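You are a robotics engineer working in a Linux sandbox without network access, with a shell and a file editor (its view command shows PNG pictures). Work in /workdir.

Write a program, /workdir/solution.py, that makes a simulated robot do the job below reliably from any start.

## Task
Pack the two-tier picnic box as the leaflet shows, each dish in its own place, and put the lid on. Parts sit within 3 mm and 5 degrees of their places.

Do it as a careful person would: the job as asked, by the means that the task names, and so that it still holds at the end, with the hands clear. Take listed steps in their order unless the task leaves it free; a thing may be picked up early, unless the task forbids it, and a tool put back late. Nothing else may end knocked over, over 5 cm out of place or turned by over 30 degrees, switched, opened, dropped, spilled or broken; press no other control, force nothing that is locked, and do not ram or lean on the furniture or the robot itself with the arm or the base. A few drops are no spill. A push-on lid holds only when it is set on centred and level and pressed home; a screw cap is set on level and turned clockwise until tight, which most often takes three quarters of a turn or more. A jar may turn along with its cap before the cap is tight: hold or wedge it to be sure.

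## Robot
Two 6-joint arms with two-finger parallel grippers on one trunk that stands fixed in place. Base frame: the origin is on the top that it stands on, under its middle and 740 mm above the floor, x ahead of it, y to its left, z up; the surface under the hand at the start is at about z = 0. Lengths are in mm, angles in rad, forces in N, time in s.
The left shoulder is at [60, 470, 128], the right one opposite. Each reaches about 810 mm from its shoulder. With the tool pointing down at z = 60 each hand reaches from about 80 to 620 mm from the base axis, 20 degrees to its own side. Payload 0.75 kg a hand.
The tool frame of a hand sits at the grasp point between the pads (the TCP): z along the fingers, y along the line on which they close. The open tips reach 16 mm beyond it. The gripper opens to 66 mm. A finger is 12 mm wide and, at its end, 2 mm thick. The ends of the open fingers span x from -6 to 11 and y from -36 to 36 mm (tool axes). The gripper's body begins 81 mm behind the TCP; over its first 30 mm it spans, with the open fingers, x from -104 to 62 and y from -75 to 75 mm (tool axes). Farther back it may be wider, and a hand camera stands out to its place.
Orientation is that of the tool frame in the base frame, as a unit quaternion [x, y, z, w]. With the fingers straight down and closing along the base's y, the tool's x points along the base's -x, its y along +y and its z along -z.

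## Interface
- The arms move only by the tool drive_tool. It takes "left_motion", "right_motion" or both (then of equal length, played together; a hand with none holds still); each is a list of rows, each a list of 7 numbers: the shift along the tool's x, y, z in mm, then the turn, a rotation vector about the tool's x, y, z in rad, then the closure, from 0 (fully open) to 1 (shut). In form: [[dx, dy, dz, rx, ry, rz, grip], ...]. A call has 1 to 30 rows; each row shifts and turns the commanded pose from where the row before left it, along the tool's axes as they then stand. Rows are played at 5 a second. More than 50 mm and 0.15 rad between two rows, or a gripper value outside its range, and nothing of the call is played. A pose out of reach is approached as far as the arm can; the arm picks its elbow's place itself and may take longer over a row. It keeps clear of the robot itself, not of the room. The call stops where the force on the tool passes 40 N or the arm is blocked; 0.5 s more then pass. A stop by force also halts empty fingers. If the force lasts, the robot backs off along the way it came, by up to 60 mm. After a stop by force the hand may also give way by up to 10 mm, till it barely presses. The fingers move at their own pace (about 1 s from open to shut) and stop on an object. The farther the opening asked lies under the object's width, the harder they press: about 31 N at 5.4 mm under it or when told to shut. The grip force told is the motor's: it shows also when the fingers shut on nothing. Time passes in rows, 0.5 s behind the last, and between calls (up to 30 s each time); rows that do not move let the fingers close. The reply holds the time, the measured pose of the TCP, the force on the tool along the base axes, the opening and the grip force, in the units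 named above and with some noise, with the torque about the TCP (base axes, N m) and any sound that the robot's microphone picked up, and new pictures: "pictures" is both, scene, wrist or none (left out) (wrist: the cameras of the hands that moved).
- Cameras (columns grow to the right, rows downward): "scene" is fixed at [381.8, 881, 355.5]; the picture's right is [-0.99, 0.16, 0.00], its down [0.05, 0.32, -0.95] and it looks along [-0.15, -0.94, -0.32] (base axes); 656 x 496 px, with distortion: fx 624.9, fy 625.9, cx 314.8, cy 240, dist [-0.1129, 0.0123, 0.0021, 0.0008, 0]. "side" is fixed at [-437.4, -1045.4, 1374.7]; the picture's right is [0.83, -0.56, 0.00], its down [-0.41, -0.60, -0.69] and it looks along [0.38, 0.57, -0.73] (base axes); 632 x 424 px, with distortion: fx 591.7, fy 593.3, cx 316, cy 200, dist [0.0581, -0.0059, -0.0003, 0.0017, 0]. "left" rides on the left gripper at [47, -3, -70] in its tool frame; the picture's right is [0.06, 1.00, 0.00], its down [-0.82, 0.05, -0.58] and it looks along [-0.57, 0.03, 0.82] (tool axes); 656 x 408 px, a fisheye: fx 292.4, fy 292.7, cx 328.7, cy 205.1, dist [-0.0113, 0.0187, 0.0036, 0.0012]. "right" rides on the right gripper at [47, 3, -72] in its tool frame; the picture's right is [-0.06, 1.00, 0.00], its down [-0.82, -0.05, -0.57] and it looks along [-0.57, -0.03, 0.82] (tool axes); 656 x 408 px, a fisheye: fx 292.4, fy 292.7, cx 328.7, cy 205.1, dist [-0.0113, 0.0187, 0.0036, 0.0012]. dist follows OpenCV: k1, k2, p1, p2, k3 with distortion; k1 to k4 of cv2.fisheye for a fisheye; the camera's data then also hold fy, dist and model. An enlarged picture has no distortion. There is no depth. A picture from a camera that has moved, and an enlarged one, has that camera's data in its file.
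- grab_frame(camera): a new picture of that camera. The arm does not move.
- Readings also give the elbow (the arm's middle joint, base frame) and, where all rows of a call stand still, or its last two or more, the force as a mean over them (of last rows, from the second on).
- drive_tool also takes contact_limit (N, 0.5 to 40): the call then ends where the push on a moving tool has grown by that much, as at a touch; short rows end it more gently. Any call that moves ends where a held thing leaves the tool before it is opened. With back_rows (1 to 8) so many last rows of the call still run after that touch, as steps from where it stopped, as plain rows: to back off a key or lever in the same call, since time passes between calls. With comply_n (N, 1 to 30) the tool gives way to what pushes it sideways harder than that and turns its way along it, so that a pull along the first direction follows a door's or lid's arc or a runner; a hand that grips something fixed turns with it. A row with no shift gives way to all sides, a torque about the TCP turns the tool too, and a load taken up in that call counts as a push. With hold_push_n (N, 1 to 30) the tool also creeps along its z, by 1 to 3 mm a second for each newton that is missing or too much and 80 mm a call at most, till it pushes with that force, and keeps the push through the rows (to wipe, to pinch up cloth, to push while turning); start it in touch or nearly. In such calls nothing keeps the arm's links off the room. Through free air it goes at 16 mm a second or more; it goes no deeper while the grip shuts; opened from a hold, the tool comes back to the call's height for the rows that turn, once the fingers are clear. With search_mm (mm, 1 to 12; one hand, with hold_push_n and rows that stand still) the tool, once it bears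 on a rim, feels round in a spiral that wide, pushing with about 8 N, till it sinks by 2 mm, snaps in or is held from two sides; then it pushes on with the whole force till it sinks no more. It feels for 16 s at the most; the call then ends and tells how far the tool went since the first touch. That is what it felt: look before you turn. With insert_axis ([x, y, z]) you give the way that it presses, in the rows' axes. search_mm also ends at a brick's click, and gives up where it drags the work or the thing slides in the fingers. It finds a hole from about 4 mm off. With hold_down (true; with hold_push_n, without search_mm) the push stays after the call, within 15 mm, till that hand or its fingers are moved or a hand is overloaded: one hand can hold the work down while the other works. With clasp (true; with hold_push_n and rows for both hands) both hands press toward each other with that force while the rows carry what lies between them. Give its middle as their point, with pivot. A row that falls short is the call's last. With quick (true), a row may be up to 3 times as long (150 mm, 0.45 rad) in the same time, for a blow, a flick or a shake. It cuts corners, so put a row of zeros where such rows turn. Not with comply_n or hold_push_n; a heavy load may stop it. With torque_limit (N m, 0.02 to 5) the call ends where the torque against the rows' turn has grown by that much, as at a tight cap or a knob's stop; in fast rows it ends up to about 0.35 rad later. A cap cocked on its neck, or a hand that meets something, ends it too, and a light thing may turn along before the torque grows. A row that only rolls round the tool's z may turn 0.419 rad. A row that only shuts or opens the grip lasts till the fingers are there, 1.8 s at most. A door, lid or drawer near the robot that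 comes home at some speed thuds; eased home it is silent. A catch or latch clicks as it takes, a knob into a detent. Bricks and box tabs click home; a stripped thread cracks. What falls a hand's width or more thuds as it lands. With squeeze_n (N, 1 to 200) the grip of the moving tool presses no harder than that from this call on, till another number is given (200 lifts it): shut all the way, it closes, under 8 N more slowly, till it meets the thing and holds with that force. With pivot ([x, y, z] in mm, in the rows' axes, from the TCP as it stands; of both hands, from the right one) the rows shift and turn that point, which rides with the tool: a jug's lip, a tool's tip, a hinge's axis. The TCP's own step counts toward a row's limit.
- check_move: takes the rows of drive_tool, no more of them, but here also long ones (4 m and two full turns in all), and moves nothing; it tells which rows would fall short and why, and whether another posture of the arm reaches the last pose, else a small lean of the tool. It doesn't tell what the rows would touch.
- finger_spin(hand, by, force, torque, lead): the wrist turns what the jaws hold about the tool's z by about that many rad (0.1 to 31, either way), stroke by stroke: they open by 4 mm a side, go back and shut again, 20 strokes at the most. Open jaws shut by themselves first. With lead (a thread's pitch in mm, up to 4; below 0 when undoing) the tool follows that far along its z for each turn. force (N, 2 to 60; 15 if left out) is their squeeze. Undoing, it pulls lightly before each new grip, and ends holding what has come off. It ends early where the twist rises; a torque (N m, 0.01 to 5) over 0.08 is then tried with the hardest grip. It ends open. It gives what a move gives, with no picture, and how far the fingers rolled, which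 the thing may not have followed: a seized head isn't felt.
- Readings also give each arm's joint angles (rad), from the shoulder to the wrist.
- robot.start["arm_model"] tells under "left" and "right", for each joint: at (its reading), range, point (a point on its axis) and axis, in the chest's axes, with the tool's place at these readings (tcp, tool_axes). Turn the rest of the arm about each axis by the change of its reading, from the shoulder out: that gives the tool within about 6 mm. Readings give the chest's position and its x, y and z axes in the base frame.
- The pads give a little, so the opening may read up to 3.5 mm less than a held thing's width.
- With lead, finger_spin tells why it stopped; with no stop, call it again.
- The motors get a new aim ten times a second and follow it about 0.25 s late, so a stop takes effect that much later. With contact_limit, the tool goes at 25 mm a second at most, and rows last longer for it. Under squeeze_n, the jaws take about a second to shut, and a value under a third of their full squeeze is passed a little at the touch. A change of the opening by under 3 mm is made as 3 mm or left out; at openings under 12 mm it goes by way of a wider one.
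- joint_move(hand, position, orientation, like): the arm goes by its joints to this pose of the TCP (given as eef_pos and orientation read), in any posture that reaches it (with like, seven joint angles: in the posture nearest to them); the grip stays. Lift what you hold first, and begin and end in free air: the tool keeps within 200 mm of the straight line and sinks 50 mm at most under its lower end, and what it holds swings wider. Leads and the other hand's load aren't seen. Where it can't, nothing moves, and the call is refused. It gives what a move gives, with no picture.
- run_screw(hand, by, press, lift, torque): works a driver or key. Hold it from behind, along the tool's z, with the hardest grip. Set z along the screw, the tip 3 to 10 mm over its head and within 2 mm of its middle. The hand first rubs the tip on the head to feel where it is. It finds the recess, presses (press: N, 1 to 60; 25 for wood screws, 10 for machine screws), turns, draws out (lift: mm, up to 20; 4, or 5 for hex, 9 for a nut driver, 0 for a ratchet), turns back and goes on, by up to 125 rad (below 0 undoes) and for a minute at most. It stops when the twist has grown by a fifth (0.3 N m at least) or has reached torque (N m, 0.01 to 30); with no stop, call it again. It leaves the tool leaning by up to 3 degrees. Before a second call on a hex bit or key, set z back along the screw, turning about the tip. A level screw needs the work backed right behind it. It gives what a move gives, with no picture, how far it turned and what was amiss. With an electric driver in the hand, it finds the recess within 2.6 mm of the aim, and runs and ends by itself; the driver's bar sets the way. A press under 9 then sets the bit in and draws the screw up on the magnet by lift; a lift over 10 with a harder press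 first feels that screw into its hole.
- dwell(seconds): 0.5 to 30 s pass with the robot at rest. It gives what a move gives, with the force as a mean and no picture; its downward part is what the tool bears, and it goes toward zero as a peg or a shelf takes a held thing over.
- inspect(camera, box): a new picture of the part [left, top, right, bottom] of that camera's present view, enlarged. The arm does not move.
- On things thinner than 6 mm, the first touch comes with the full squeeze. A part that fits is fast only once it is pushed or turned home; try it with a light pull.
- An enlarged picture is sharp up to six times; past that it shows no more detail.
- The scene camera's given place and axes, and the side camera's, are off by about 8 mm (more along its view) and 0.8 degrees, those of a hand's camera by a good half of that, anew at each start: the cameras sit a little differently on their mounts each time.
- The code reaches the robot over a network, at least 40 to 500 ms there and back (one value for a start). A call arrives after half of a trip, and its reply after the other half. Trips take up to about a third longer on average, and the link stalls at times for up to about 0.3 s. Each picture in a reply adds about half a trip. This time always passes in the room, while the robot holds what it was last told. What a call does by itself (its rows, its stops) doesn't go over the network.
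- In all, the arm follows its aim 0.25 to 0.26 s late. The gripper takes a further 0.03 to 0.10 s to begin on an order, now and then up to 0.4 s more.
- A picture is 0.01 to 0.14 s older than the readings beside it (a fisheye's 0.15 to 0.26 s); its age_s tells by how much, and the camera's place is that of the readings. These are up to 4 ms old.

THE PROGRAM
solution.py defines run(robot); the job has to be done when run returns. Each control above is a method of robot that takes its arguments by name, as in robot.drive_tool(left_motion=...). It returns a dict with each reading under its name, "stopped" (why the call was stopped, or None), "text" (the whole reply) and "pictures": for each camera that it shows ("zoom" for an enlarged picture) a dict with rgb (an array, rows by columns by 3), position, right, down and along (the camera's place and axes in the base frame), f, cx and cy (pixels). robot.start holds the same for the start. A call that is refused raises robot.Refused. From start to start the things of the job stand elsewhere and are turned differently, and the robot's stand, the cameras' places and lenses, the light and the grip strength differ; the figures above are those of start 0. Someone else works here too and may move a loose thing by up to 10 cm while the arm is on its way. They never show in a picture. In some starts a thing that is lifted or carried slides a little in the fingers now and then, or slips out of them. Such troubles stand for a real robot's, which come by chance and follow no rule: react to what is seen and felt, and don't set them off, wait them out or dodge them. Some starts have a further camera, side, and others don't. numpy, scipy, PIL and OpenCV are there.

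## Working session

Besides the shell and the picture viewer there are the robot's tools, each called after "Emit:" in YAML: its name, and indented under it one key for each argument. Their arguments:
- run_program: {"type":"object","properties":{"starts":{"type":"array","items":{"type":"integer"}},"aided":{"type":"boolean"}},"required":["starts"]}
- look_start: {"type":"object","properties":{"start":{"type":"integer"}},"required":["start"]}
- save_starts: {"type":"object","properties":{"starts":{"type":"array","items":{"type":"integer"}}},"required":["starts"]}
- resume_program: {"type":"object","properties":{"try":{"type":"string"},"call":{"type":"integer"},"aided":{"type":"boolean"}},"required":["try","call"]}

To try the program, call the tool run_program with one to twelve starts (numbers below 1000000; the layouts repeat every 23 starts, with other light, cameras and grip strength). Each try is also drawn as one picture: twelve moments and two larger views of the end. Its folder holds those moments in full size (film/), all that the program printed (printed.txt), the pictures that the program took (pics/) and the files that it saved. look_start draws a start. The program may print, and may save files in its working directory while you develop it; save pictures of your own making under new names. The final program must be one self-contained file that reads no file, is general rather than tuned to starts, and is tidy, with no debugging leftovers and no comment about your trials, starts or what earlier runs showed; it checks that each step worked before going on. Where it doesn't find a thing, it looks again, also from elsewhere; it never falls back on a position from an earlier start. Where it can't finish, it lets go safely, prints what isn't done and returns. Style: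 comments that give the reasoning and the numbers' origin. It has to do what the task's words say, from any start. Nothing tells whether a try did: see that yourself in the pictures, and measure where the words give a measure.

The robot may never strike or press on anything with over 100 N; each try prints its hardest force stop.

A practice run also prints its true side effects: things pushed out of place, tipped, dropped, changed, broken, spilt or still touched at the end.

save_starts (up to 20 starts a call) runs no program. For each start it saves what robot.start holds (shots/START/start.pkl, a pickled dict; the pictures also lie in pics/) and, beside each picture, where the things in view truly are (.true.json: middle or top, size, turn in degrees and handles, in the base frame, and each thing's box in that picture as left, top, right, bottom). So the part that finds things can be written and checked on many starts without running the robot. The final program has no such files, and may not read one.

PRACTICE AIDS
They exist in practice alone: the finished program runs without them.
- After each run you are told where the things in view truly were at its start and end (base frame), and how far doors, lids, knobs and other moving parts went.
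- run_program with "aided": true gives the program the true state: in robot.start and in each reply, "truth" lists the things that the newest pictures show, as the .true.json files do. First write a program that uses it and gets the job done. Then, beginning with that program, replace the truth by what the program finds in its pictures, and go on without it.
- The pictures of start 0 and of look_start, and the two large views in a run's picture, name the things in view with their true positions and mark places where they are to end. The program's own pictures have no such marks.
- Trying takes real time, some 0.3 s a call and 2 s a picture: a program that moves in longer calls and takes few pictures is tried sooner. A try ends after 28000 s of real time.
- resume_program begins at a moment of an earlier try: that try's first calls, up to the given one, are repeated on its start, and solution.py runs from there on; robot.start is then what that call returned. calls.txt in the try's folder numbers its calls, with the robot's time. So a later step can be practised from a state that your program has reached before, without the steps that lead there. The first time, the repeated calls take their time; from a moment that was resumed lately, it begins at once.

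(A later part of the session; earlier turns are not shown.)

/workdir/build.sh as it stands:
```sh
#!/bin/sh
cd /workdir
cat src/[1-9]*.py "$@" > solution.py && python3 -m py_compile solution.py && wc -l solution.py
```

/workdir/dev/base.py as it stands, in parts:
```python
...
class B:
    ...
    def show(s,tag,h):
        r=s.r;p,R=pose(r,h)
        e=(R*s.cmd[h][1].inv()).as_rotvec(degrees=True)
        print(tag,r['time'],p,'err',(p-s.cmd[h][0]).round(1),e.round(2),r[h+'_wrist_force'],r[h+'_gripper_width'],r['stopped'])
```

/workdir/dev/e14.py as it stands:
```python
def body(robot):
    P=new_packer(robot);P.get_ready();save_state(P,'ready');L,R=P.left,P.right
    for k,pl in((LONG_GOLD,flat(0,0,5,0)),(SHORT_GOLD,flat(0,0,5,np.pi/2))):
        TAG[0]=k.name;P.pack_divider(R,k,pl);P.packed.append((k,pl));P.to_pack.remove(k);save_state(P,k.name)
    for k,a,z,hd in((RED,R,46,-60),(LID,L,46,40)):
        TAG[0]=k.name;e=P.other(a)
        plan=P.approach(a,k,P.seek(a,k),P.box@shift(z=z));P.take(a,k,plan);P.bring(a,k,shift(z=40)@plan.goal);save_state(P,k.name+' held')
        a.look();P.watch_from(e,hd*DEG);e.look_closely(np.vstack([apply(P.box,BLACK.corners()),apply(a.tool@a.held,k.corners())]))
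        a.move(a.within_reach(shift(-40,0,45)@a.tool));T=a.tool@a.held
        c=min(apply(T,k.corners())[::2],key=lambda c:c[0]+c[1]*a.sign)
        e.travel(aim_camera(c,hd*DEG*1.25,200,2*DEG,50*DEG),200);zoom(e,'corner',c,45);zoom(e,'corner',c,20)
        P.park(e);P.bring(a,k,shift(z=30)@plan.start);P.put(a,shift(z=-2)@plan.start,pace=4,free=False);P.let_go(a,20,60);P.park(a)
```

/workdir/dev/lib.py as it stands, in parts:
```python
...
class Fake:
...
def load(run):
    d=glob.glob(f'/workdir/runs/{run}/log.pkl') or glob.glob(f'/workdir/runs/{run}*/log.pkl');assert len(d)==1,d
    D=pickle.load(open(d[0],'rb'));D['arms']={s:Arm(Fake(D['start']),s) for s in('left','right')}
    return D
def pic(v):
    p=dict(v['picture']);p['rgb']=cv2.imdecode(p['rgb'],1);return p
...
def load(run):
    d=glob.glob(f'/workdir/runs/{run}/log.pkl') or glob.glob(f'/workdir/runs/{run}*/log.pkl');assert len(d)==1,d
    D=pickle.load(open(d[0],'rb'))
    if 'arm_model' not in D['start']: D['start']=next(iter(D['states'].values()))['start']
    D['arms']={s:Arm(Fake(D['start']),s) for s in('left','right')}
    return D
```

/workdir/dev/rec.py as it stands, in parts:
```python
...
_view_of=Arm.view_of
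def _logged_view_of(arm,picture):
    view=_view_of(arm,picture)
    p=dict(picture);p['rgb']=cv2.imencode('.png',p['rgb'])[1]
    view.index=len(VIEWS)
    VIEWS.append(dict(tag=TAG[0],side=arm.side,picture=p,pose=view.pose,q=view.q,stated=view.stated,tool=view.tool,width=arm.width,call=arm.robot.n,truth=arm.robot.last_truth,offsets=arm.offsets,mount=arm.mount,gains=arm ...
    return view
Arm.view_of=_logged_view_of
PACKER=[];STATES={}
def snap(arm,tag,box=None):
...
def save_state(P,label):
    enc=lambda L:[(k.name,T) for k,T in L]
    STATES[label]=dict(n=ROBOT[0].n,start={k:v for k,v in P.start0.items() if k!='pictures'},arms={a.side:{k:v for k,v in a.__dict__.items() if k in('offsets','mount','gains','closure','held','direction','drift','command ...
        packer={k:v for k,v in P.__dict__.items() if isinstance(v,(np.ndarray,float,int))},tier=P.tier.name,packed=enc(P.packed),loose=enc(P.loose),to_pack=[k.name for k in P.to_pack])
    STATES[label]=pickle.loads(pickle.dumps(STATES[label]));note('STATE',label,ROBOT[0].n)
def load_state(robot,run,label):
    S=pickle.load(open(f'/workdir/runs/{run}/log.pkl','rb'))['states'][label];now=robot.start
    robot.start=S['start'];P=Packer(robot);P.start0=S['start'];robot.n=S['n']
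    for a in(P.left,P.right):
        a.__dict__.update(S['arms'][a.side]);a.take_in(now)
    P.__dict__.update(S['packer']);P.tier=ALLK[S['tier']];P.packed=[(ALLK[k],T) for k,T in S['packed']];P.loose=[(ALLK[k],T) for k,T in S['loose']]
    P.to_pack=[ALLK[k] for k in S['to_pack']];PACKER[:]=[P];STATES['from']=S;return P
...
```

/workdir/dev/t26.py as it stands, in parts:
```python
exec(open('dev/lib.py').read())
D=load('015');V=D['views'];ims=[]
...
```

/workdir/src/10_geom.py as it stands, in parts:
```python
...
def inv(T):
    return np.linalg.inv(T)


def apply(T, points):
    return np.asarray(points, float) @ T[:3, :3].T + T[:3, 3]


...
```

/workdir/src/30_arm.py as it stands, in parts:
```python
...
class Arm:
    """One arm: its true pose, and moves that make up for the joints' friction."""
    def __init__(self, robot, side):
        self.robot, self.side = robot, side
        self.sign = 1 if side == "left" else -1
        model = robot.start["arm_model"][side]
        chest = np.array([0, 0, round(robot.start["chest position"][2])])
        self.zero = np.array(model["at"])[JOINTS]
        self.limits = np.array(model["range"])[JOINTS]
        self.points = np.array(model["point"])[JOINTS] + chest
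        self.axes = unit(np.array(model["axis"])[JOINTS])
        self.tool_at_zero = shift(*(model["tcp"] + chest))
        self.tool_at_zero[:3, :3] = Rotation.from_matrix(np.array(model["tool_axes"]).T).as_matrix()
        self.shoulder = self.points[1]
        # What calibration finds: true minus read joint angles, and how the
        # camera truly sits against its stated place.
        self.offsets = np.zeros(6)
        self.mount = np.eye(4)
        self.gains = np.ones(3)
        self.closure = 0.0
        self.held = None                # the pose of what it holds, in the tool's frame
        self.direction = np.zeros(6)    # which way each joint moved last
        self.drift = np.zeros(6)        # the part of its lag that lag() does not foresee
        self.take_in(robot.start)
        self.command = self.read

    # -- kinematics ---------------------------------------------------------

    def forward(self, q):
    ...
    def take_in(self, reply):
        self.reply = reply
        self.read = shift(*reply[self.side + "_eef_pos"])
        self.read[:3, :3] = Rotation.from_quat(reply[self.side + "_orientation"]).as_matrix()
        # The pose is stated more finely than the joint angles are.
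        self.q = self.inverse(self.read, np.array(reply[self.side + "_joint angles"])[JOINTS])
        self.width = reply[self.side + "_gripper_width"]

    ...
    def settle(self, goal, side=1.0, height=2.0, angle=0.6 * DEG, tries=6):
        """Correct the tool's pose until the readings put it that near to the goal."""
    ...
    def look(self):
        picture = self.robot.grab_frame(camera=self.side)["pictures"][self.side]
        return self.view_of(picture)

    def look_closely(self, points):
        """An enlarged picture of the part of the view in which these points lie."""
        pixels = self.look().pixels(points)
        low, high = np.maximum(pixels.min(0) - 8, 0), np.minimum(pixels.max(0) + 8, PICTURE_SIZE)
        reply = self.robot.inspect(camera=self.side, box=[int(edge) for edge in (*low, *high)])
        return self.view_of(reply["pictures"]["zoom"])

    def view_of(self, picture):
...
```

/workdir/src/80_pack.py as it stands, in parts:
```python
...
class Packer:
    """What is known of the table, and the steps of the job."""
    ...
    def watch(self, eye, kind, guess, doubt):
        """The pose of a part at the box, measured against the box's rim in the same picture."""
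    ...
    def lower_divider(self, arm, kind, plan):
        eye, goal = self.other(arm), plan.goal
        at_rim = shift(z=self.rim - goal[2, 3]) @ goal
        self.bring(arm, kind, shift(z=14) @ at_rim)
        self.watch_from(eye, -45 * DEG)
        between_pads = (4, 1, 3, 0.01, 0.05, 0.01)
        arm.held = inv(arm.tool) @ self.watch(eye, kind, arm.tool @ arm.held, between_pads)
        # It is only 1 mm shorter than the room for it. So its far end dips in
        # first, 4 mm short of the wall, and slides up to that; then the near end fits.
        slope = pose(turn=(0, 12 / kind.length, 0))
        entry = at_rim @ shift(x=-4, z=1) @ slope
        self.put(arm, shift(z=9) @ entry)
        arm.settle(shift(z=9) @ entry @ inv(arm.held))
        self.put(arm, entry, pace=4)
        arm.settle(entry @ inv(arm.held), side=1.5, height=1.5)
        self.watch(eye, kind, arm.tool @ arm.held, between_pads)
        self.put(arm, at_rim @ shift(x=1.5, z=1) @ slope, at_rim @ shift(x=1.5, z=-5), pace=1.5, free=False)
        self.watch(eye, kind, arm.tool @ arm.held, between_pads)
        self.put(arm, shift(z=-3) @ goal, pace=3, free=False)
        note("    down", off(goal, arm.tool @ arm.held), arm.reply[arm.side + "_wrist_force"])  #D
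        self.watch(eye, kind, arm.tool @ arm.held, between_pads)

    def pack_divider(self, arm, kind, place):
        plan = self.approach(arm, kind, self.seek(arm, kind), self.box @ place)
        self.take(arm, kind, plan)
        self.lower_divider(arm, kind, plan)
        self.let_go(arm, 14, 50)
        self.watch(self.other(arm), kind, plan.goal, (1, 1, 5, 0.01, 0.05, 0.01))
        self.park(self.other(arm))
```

```bash
cd /workdir && python3 - <<'E'
p='src/30_arm.py';s=open(p).read()
s=s.replace('''        pixels = self.look().pixels(points)
''','''        # The camera rides with the tool, so the last wide picture tells where they will show.
        pixels = self.last_view.pixels(apply(self.last_view.tool @ inv(self.tool), points))
''')
s=s.replace('''        return self.view_of(picture)

    def look_closely''','''        self.last_view = self.view_of(picture)
        return self.last_view

    def look_closely''')
s=s.replace('''        self.command = self.read

    # -- kinematics''','''        self.command = self.read
        self.last_view = self.view_of(robot.start["pictures"][side])

    # -- kinematics''')
open(p,'w').write(s)
p='src/80_pack.py';s=open(p).read()
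s=s.replace('''  #D
        self.watch(eye, kind, arm.tool @ arm.held, between_pads)

    def pack_divider''','''  #D

    def pack_divider''')
s=s.replace('''        arm.settle(entry @ inv(arm.held), side=1.5, height=1.5)
        self.watch(eye, kind, arm.tool @ arm.held, between_pads)
''','''        arm.settle(entry @ inv(arm.held), side=1.5, height=1.5)
''')
open(p,'w').write(s)
p='dev/rec.py';s=open(p).read()
s=s.replace("start={k:v for k,v in P.start0.items() if k!='pictures'}","start={**P.start0,'pictures':{s:{**P.start0['pictures'][s],'rgb':BLANK} for s in('left','right')}}")
s=s.replace("PACKER=[];STATES={}","PACKER=[];STATES={};BLANK=None")
s=s.replace("    robot.start=S['start'];P=Packer(robot)","    S['start'].setdefault('pictures',{s:dict(next(v['picture'] for v in pickle.load(open(f'/workdir/runs/{run}/log.pkl','rb'))['views'] if v['side']==s)) for s in('left','right')})\n    for p in S['start']['pictures'].values(): p['rgb']=np.zeros((408,656,3),np.uint8)\n    robot.start=S['start'];P=Packer(robot)")
s=s.replace("        a.__dict__.update(S['arms'][a.side]);a.take_in(now)","        a.__dict__.update(S['arms'][a.side]);a.take_in(now);a.look()")
s=s.replace("    view=_view_of(arm,picture)\n","    view=_view_of(arm,picture)\n    if not hasattr(arm,'last_view'): return view\n")
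open(p,'w').write(s)
p='dev/lib.py';s=open(p).read()
s=s.replace("""    D['arms']={s:Arm(Fake(D['start']),s) for s in('left','right')}
    return D
""","""    st=dict(D['start']);st['pictures']={s:pic(next(v for v in pickle.load(open('/workdir/runs/015_start2/log.pkl','rb'))['views'] if v['side']==s)) for s in('left','right')}
    D['arms']={s:Arm(Fake(st),s) for s in('left','right')}
    return D
""")
open(p,'w').write(s)
E
sed -i "s/^    P=new_packer(robot);P.get_ready();save_state(P,'ready');/    P=load_state(robot,'021_start3','long gold divider');/; s/((LONG_GOLD,flat(0,0,5,0)),(SHORT_GOLD,flat(0,0,5,np.pi\/2)))/((SHORT_GOLD,flat(0,0,5,np.pi\/2)),)/" dev/e14.py; ./build.sh dev/rec.py dev/e14.py
```

```text
1440 solution.py
```

Emit:
resume_program:
  try: "021_start3"
  call: 83
  aided: true

```text
start 3: the program ran to its end; ended at 308 s after 73 calls; force stops 0; side effects: none; picture: runs/022_start3/film.png
truly, at the start (base frame, mm): red tier middle [381.0, -231.0, 29.0], turned -101.0 degrees; black lid middle [113.0, 244.0, 21.0], turned -90.0 degrees; long gold divider middle [165.0, -8.0, 25.0], turned -94.0 degrees; short gold divider middle [205.0, -11.0, 25.0], turned -94.0 degrees; green divider middle [125.0, -5.0, 25.0], turned -94.0 degrees; black bean cup middle [225.0, -170.0, 17.0], turned 91.0 degrees; green bean cup middle [209.0, -318.0, 17.0], turned 86.0 degrees; potato salad cup middle [102.0, -194.0, 17.0], turned 116.0 degrees; carrot salad cup middle [307.0, -461.0, 17.0], turned 86.0 degrees; rice barrel middle [332.0, 196.0, 19.0], turned -82.0 degrees; rice barrel middle [328.0, 270.0, 19.0], turned -89.0 degrees; rice barrel middle [323.0, 345.0, 19.0], turned -84.0 degrees; sushi roll middle [413.0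, 180.0, 18.0], turned 94.0 degrees; sushi roll middle [409.0, 244.0, 18.0], turned 164.0 degrees; sushi roll middle [404.0, 307.0, 18.0], turned -126.0 degrees; sushi roll middle [400.0, 371.0, 18.0], turned -56.0 degrees
truly, at the end (base frame, mm): red tier middle [383.0, -229.0, 29.0], turned -101.0 degrees; black lid middle [110.0, 242.0, 21.0], turned -89.0 degrees; long gold divider middle [340.0, 0.0, 24.0], turned -90.0 degrees; short gold divider middle [340.0, 0.0, 24.0], turned 180.0 degrees; green divider middle [126.0, -5.0, 25.0], turned -94.0 degrees; black bean cup middle [225.0, -170.0, 17.0], turned 91.0 degrees; green bean cup middle [209.0, -318.0, 17.0], turned 86.0 degrees; potato salad cup middle [102.0, -194.0, 17.0], turned 116.0 degrees; carrot salad cup middle [307.0, -461.0, 17.0], turned 86.0 degrees; rice barrel middle [332.0, 196.0, 19.0], turned -82.0 degrees; rice barrel middle [328.0, 270.0, 19.0], turned -89.0 degrees; rice barrel middle [323.0, 345.0, 19.0], turned -84.0 degrees; sushi roll middle [413.0, 180.0, 18.0], turned 94.0 degrees; sushi roll middle [409.0, 244.0, 18.0], turned 164.0 degrees; sushi roll middle [404.0, 307.0, 18.0], turned -126.0 degrees; sushi roll middle [400.0, 371.0, 18.0], turned -56.0 degrees
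```

```bash
cd /workdir && cat runs/022*/notes.txt | tail -n +8
```

```text
[100,v4]     watch 94 0.81 vs guess [ 0.3 -0.3 -1.  -0.1 -0.2  0.2] in box [ 0.5  1.9 47.6 -0.1 -0.3 90. ] err[ 0.9 -1.5 -1.4  0. ]
[101,v4]     down [ 0.9 -0.5 -0.6 -0.1  0.1  0.2] [0.9, 2.2, 5.9]
[104,v5]     box 132 0.84 [ 0.4  0.6  0.7  0.1 -0.   0. ]
[104,v5]     watch 47 0.41 vs guess [-0.7 -1.  -1.1  0.1  0.1 -0.4] in box [ 1.  -0.7  3.9 -0.   0.2 89.6] err[-0.7 -1.  -1.1 -0.4]
[105,v5] STATE short gold divider 105
[106,v5]   plan red tier 0.2 (0, 34, array([18., 50.])) 78 89
[108,v6]     sight [(65, 1.0, 'err[ 1.4  1.6 -1.3  0.1]'), (52, 0.58, 'err[ 25.6  18.6  -2.4 -89.9]')]
[113,v6]     at grasp [0.5 0.3 0. ]
[114,v6]     width 4.5 26.2
[116,v6] STATE red tier held 116
[132,v12]   plan lid 0.3 (5, -5, array([21.6, 89.4])) -91 -91
[134,v13]     sight [(25, 0.83, 'err[-1.6 -2.5 -0.   1.5]')]
[138,v13]     at grasp [0.1 0.7 0. ]
[139,v13]     width 9.4 26.1
[141,v13] STATE lid held 141
```

```bash
cd /workdir && ls && wc -l src/*.py && cat build.sh && cat src/10_geom.py src/20_view.py src/30_arm.py
```

```text
__pycache__
build.sh
dev
mont.py
pics
runs
shots
solution.py
src
start0
v
   97 src/10_geom.py
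   80 src/20_view.py
  251 src/30_arm.py
  170 src/40_fit.py
  284 src/50_things.py
   69 src/60_calibrate.py
  104 src/70_plan.py
  298 src/80_pack.py
 1353 total
#!/bin/sh
cd /workdir
cat src/[1-9]*.py "$@" > solution.py && python3 -m py_compile solution.py && wc -l solution.py
from dataclasses import dataclass

import cv2
import numpy as np
from scipy.ndimage import map_coordinates
from scipy.optimize import least_squares
from scipy.spatial.transform import Rotation

DEG = np.pi / 180


class Trouble(Exception):
    """A step did not come out as intended; the message says how."""


# ---------------------------------------------------------------------------
# Poses are 4 x 4 matrices; lengths are in mm, angles in rad.
# ---------------------------------------------------------------------------

def pose(position=(0, 0, 0), turn=(0, 0, 0)):
    """The pose with this origin and this rotation vector."""
    T = np.eye(4)
    T[:3, :3] = cv2.Rodrigues(np.asarray(turn, float))[0]
    T[:3, 3] = position
    return T


def shift(x=0, y=0, z=0):
    return pose((x, y, z))


def spin(yaw):
    return pose(turn=(0, 0, yaw))


def flat(x, y, z, yaw):
    return pose((x, y, z), (0, 0, yaw))


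def inv(T):
    return np.linalg.inv(T)


def apply(T, points):
    return np.asarray(points, float) @ T[:3, :3].T + T[:3, 3]


def twist(T):
    """Origin and rotation vector of a pose as six numbers."""
    return np.r_[T[:3, 3], Rotation.from_matrix(T[:3, :3]).as_rotvec()]


def yaw_of(T):
    return np.arctan2(T[1, 0], T[0, 0])


def tilt_of(T):
    return np.arccos(np.clip(T[2, 2], -1, 1))


def levelled(T, z):
    return flat(T[0, 3], T[1, 3], z, yaw_of(T))


def raised(T, z):
    """T, lifted to the height z if it lies lower."""
    return shift(z=max(z - T[2, 3], 0)) @ T


def apart(A, B):
    """The distance between two poses as seen from above."""
    return np.linalg.norm(A[:2, 3] - B[:2, 3])


def wrap(angle, period=2 * np.pi):
    return (angle + period / 2) % period - period / 2


def unit(v):
    return v / (np.linalg.norm(v, axis=-1, keepdims=True) + 1e-12)


def between(A, B, share):
    """The pose that lies this share of the straight way from A to B."""
    step = twist(inv(A) @ B) * share
    return A @ pose(step[:3], step[3:])


def hand(yaw, lean=0.0, cant=0.0):
    """A tool that points down, its camera looking along the heading yaw.

    lean swings the fingertips forward about the line on which they close;
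    cant swings them to the left of the heading.
    """
    return (spin(yaw) @ pose(turn=(0, np.pi, 0)) @ pose(turn=(0, -lean, 0))
            @ pose(turn=(-cant, 0, 0)))


# ---------------------------------------------------------------------------
# Pictures
# ---------------------------------------------------------------------------

def stated_pose(picture):
    """A camera's pose as the robot states it, from the motors' readings."""
    axes = np.array([picture["right"], picture["down"], picture["along"]], float).T
    u, _, vt = np.linalg.svd(axes)
    T = shift(*picture["position"])
    T[:3, :3] = u @ vt
    return T


class View:
    """One picture of a hand camera, with the camera's calibrated pose."""

    def __init__(self, picture, camera_pose, gains):
        # What was blown out to white has to stay white under the gains.
        balanced = np.minimum(picture["rgb"] * gains, 255 * gains.min())
        self.rgb = cv2.GaussianBlur(balanced.astype(np.float32), (0, 0), 0.7)
        self.pose = camera_pose
        self.cues = {}
        self.focal = np.array([picture["f"], picture.get("fy", picture["f"])])
        self.centre = np.array([picture["cx"], picture["cy"]])
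        self.fisheye = picture["dist"][:4] if picture.get("model") == "fisheye" else None
        self.grain = np.sqrt(self.focal[0] / 292)   # an enlarged picture shows a model's faults more plainly
        self.blind = np.zeros(self.rgb.shape[:2], np.uint8)
        if self.fisheye is not None:
            # The lens lights a circle as wide as the picture.
            rows, cols = np.indices(self.blind.shape)
            self.blind[np.hypot(cols - self.centre[0], rows - self.centre[1]) > 312] = 1

    def cue(self, function):
        """An image computed from the picture's colours, kept for further use."""
        if function not in self.cues:
            self.cues[function] = function(*np.moveaxis(self.rgb, -1, 0))
        return self.cues[function]

    def _bend(self, theta):
        return 1 + sum(k * theta ** (2 * i + 2) for i, k in enumerate(self.fisheye))

    def pixels(self, points):
        """Where points of the base frame show in the picture."""
        c = (np.asarray(points, float) - self.pose[:3, 3]) @ self.pose[:3, :3]
        if self.fisheye is None:
            scale = 1 / np.maximum(c[..., 2], 1e-3)
        else:
            r = np.hypot(c[..., 0], c[..., 1]) + 1e-9
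            theta = np.arctan2(r, c[..., 2])
            scale = theta * self._bend(np.minimum(theta, 1.3)) / r
        return self.centre + self.focal * c[..., :2] * scale[..., None]

    def sample(self, image, pixels):
        return map_coordinates(image, [pixels[..., 1], pixels[..., 0]], order=1, mode="nearest")

    def sees(self, pixels):
        """Which of these pixels lie in the picture and are not covered."""
        h, w = self.blind.shape
        u, v = np.rint(pixels[..., 0]).astype(int), np.rint(pixels[..., 1]).astype(int)
        inside = (u >= 2) & (u < w - 2) & (v >= 2) & (v < h - 2)
        return inside & (self.blind[np.clip(v, 0, h - 1), np.clip(u, 0, w - 1)] == 0)

    def cover(self, points, margin=4):
        """Mark what a convex body with these corners hides, plus a margin in pixels."""
        # The fisheye bends straight lines, so points along all chords are drawn.
        share = np.linspace(0, 1, 7)[:, None, None, None]
        chords = (points[:, None] * share + points[None] * (1 - share)).reshape(-1, 3)
        chords = chords[(chords - self.pose[:3, 3]) @ self.pose[:3, 2] > 3]
        if len(chords) > 2:
            hull = cv2.convexHull(np.clip(self.pixels(chords), -3000, 3000).astype(np.int32))
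            cv2.fillConvexPoly(self.blind, hull, 1)
            cv2.polylines(self.blind, [hull], True, 1, 2 * margin + 1)

    def grey_gains(self):
        """Gains that take out the colour cast, judged by what is nearly grey, as the table is."""
        colours = self.rgb[self.blind == 0]
        low, high = colours.min(1), colours.max(1)
        greys = colours[(low > 50) & (low > 0.7 * high) & (high < 0.96 * colours.max())]
        return np.median(greys.mean(1, keepdims=True) / greys, 0)

# ---------------------------------------------------------------------------
# Arms
# ---------------------------------------------------------------------------

JOINTS = [0, 1, 3, 4, 5, 6]     # the third of the seven listed joints is rigid
# The two links add up to 606 mm; the robot calls the arm stretched near 602.
REACH = 594.0
WRIST_TO_TCP = 199.7
PICTURE_SIZE = (656, 408)

# A finger is a wedge. Per cross-section, measured in the other hand's pictures:
# z, least x, greatest x and thickness, in the tool's frame.
FINGER_SECTIONS = np.array([(16, -1.5, 9.5, 2), (-36, -22, 21, 25.5), (-47, -28, 29, 28), (-60, -26, 26, 28)])
FINGER = np.array([(x, y, z) for z, *xs, thick in FINGER_SECTIONS for x in xs for y in (0, thick)])
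PAD_X = 3.5     # the pads' middle lies this far toward the camera from the TCP


def fingers(opening):
    """The corners of both fingers in the tool's frame."""
    return [(FINGER + (0, opening / 2, 0)) * (1, side, 1) for side in (-1, 1)]


class Arm:
    """One arm: its true pose, and moves that make up for the joints' friction."""

    def __init__(self, robot, side):
        self.robot, self.side = robot, side
        self.sign = 1 if side == "left" else -1
        model = robot.start["arm_model"][side]
        chest = np.array([0, 0, round(robot.start["chest position"][2])])
        self.zero = np.array(model["at"])[JOINTS]
        self.limits = np.array(model["range"])[JOINTS]
        self.points = np.array(model["point"])[JOINTS] + chest
        self.axes = unit(np.array(model["axis"])[JOINTS])
        self.tool_at_zero = shift(*(model["tcp"] + chest))
        self.tool_at_zero[:3, :3] = Rotation.from_matrix(np.array(model["tool_axes"]).T).as_matrix()
        self.shoulder = self.points[1]
        # What calibration finds: true minus read joint angles, and how the
        # camera truly sits against its stated place.
        self.offsets = np.zeros(6)
        self.mount = np.eye(4)
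        self.gains = np.ones(3)
        self.closure = 0.0
        self.held = None                # the pose of what it holds, in the tool's frame
        self.direction = np.zeros(6)    # which way each joint moved last
        self.drift = np.zeros(6)        # the part of its lag that lag() does not foresee
        self.take_in(robot.start)
        self.command = self.read
        self.last_view = self.view_of(robot.start["pictures"][side])

    # -- kinematics ---------------------------------------------------------

    def forward(self, q):
        """The tool's pose at the joint angles q, and its Jacobian."""
        T, axes, points = np.eye(4), [], []
        for axis, point, angle in zip(self.axes, self.points, q - self.zero):
            axes.append(T[:3, :3] @ axis)
            points.append(apply(T, point))
            joint = pose(turn=axis * angle)
            joint[:3, 3] = point - joint[:3, :3] @ point
            T = T @ joint
        T = T @ self.tool_at_zero
        axes = np.array(axes)
        return T, np.vstack([np.cross(axes, T[:3, 3] - np.array(points)).T, axes.T])

    def inverse(self, T, q):
        """The joint angles nearest to q that give the pose T."""
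        for _ in range(40):
            now, jacobian = self.forward(q)
            error = np.r_[T[:3, 3] - now[:3, 3], twist(T @ inv(now))[3:]]
            if np.abs(error[:3]).max() < 0.01 and np.abs(error[3:]).max() < 5e-5:
                return q
            step = np.linalg.solve(jacobian, error)
            q = q + step * min(1, 0.3 / np.abs(step).max())
        raise Trouble(f"the {self.side} arm cannot reach {T[:3, 3].round()}")

    def stretch(self, T):
        """Shoulder-to-wrist distance with the tool at T."""
        return np.linalg.norm(apply(T, (0, 0, -WRIST_TO_TCP)) - self.shoulder)

    def roll(self, T):
        """About how far the wrist is rolled from its middle with the tool at T."""
        out = apply(T, (0, 0, -WRIST_TO_TCP)) - self.shoulder
        return wrap(np.arctan2(T[1, 1], T[0, 1]) - np.pi / 2 - np.arctan2(out[1], out[0]))

    def joints_for(self, T):
        """The joint angles for the pose T in the arm's usual posture, or None if there are none."""
        if self.stretch(T) > REACH:
            return None
        try:
            q = wrap(self.inverse(T, self.zero))
        except Trouble:
            return None
        return q if np.all((q > self.limits[:, 0] + 0.15) & (q < self.limits[:, 1] - 0.15)) else None

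    def within_reach(self, T):
        """T, with the tool tilted toward the shoulder as far as the arm needs to get there."""
        axis = unit(np.cross(T[:3, 3] - self.shoulder, (0, 0, 1)))
        for angle in np.arange(0, 60, 2) * DEG:
            tilted = T.copy()
            tilted[:3, :3] = pose(turn=axis * angle)[:3, :3] @ T[:3, :3]
            if self.stretch(tilted) < REACH - 2:
                break
        return tilted

    def take_in(self, reply):
        self.reply = reply
        self.read = shift(*reply[self.side + "_eef_pos"])
        self.read[:3, :3] = Rotation.from_quat(reply[self.side + "_orientation"]).as_matrix()
        # The pose is stated more finely than the joint angles are.
        self.q = self.inverse(self.read, np.array(reply[self.side + "_joint angles"])[JOINTS])
        self.width = reply[self.side + "_gripper_width"]

    @property
    def tool(self):
        """Where the tool truly is."""
        return self.forward(self.q + self.offsets)[0]

    def true_camera(self, q, stated, offsets, mount):
        return self.forward(q + offsets)[0] @ inv(self.forward(q)[0]) @ stated @ mount

    # -- moving -------------------------------------------------------------

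    def lag(self, q, direction):
        """How far each joint's command lies from where the joint comes to rest.

        Measured on moves through free air: a joint sticks within a band about
        its command, which at the shoulder grows with the arm's lever.
        """
        wrist = apply(self.forward(q)[0], (0, 0, -WRIST_TO_TCP))
        lever = np.linalg.norm((wrist - self.shoulder)[:2])
        middle = np.array([0, -0.048 * lever, -10, 0, 0, 0])
        band = np.array([2, 0.042 * lever, 7, 2.5, 2.5, 2.5])
        return (middle + direction * band) / 1000

    def call(self, name, **arguments):
        self.take_in(getattr(self.robot, name)(**arguments))
        return self.reply

    def synchronise(self, T):
        """Go to T by the joints: this sets the commanded pose, to which rows add up."""
        self.call("joint_move", hand=self.side, position=T[:3, 3].tolist(),
                  orientation=Rotation.from_matrix(T[:3, :3]).as_quat().tolist())
        self.command = T

    def play(self, commands, rest=0, **options):
        """Drive through these commanded poses, one row each where the limits allow."""
        rows = []
        for target in commands:
            step = twist(inv(self.command) @ target)
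            count = int(max(np.linalg.norm(step[:3]) / 49, np.linalg.norm(step[3:]) / 0.147)) + 1
            start = self.command
            for i in range(count):
                end = between(start, target, (i + 1) / count)
                rows.append([*twist(inv(self.command) @ end).tolist(), self.closure])
                self.command = end
        rows += [[0.0] * 6 + [self.closure]] * rest
        for first in range(0, len(rows), 30):
            reply = self.call("drive_tool", **{self.side + "_motion": rows[first:first + 30]}, **options)
            if reply["stopped"] or "short by" in reply["text"]:
                if "commanded pose is now the measured one" in (reply["stopped"] or ""):
                    self.command = self.read
                else:
                    self.synchronise(self.read)
                self.direction[:] = 0
                raise Trouble(f"the {self.side} arm was stopped: {reply['stopped'] or 'out of reach'}")

    def move(self, *goals, pace=25.0, rest=1, free=True, start=None, **options):
        """Move the true tool along straight lines through the goals, pace mm a row.

        With free=False the tool may bear on something, so what it falls short
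        by is not taken for friction.
        """
        here = self.tool if start is None else start
        path = []
        for goal in goals:
            step = twist(inv(here) @ goal)
            count = int(max(np.linalg.norm(step[:3]), 250 * np.linalg.norm(step[3:])) / pace) + 1
            path += [between(here, goal, (i + 1) / count) for i in range(count)]
            here = goal
        q = self.q if start is None else self.inverse(start, self.q + self.offsets) - self.offsets
        turned_at, direction, commands = q.copy(), self.direction.copy(), []
        for T in path:
            q = self.inverse(T, q + self.offsets) - self.offsets
            if np.any(q < self.limits[:, 0] + 0.05) or np.any(q > self.limits[:, 1] - 0.05):
                raise Trouble(f"a joint of the {self.side} arm would meet its limit")
            # A joint is sent across its band only for more than about half a millimetre.
            moved = np.abs(q - turned_at) > 0.0012
            direction[moved] = np.sign(q - turned_at)[moved]
            turned_at[moved] = q[moved]
            commands.append(self.forward(q + self.lag(q, direction) + self.drift)[0])
        self.direction = direction
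        self.play(commands, rest, **options)
        if free:
            # The aim scatters by about a millimetre, so one move's miss counts only in part.
            self.drift += 0.4 * (self.inverse(self.command, q) - self.q - self.lag(self.q, direction) - self.drift)

    def travel(self, goal, height, pace=40.0):
        """Go up to the height, across, and down to the goal."""
        start, end = (self.within_reach(raised(T, height)) for T in (self.tool, goal))
        postures = [self.joints_for(T) for T in (start, end)]
        if any(q is None for q in postures):
            raise Trouble(f"the {self.side} arm has no way to {goal[:3, 3].round()}")
        # Halfway the hand is turned as the joints would have it, so that the
        # wrist rolls round the side on which it can.
        halfway = self.forward(np.mean(postures, 0))[0]
        halfway[:3, 3] = (start[:3, 3] + end[:3, 3]) / 2
        # The arm trails its command and would cut the corners without a rest.
        self.move(start, start, self.within_reach(halfway), end, end, goal, pace=pace, rest=2)

    def miss(self, goal, point=(0, 0, 0)):
        """How far a point of the tool is off sideways and in height, and the angle off."""
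        error = apply(goal, point) - apply(self.tool, point)
        return np.hypot(*error[:2]), abs(error[2]), np.linalg.norm(twist(inv(self.tool) @ goal)[3:])

    def settle(self, goal, side=1.0, height=2.0, angle=0.6 * DEG, tries=6):
        """Correct the tool's pose until the readings put it that near to the goal."""
        for _ in range(tries):
            if np.all(np.array(self.miss(goal)) < (side, height, angle)):
                return True
            self.move(goal)
        note("      unsettled", np.round(self.miss(goal), 3).tolist())  #D
        return False

    def grip(self, opening, force=None):
        """Set the fingers to an opening in mm; 0 shuts them with this force."""
        self.closure = float(np.clip(1 - opening / 66, 0, 1))
        self.play([], rest=4, **({} if force is None else {"squeeze_n": force}))

    def look(self):
        picture = self.robot.grab_frame(camera=self.side)["pictures"][self.side]
        self.last_view = self.view_of(picture)
        return self.last_view

    def look_closely(self, points):
        """An enlarged picture of the part of the view in which these points lie."""
        # The camera rides with the tool, so the last wide picture tells where they will show.
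        pixels = self.last_view.pixels(apply(self.last_view.tool @ inv(self.tool), points))
        low, high = np.maximum(pixels.min(0) - 8, 0), np.minimum(pixels.max(0) + 8, PICTURE_SIZE)
        reply = self.robot.inspect(camera=self.side, box=[int(edge) for edge in (*low, *high)])
        return self.view_of(reply["pictures"]["zoom"])

    def view_of(self, picture):
        stated = stated_pose(picture)
        view = View(picture, self.true_camera(self.q, stated, self.offsets, self.mount), self.gains)
        view.q, view.stated, view.tool = self.q, stated, self.tool
        for finger in fingers(self.width):
            view.cover(apply(self.tool, finger), 7)
        return view
```

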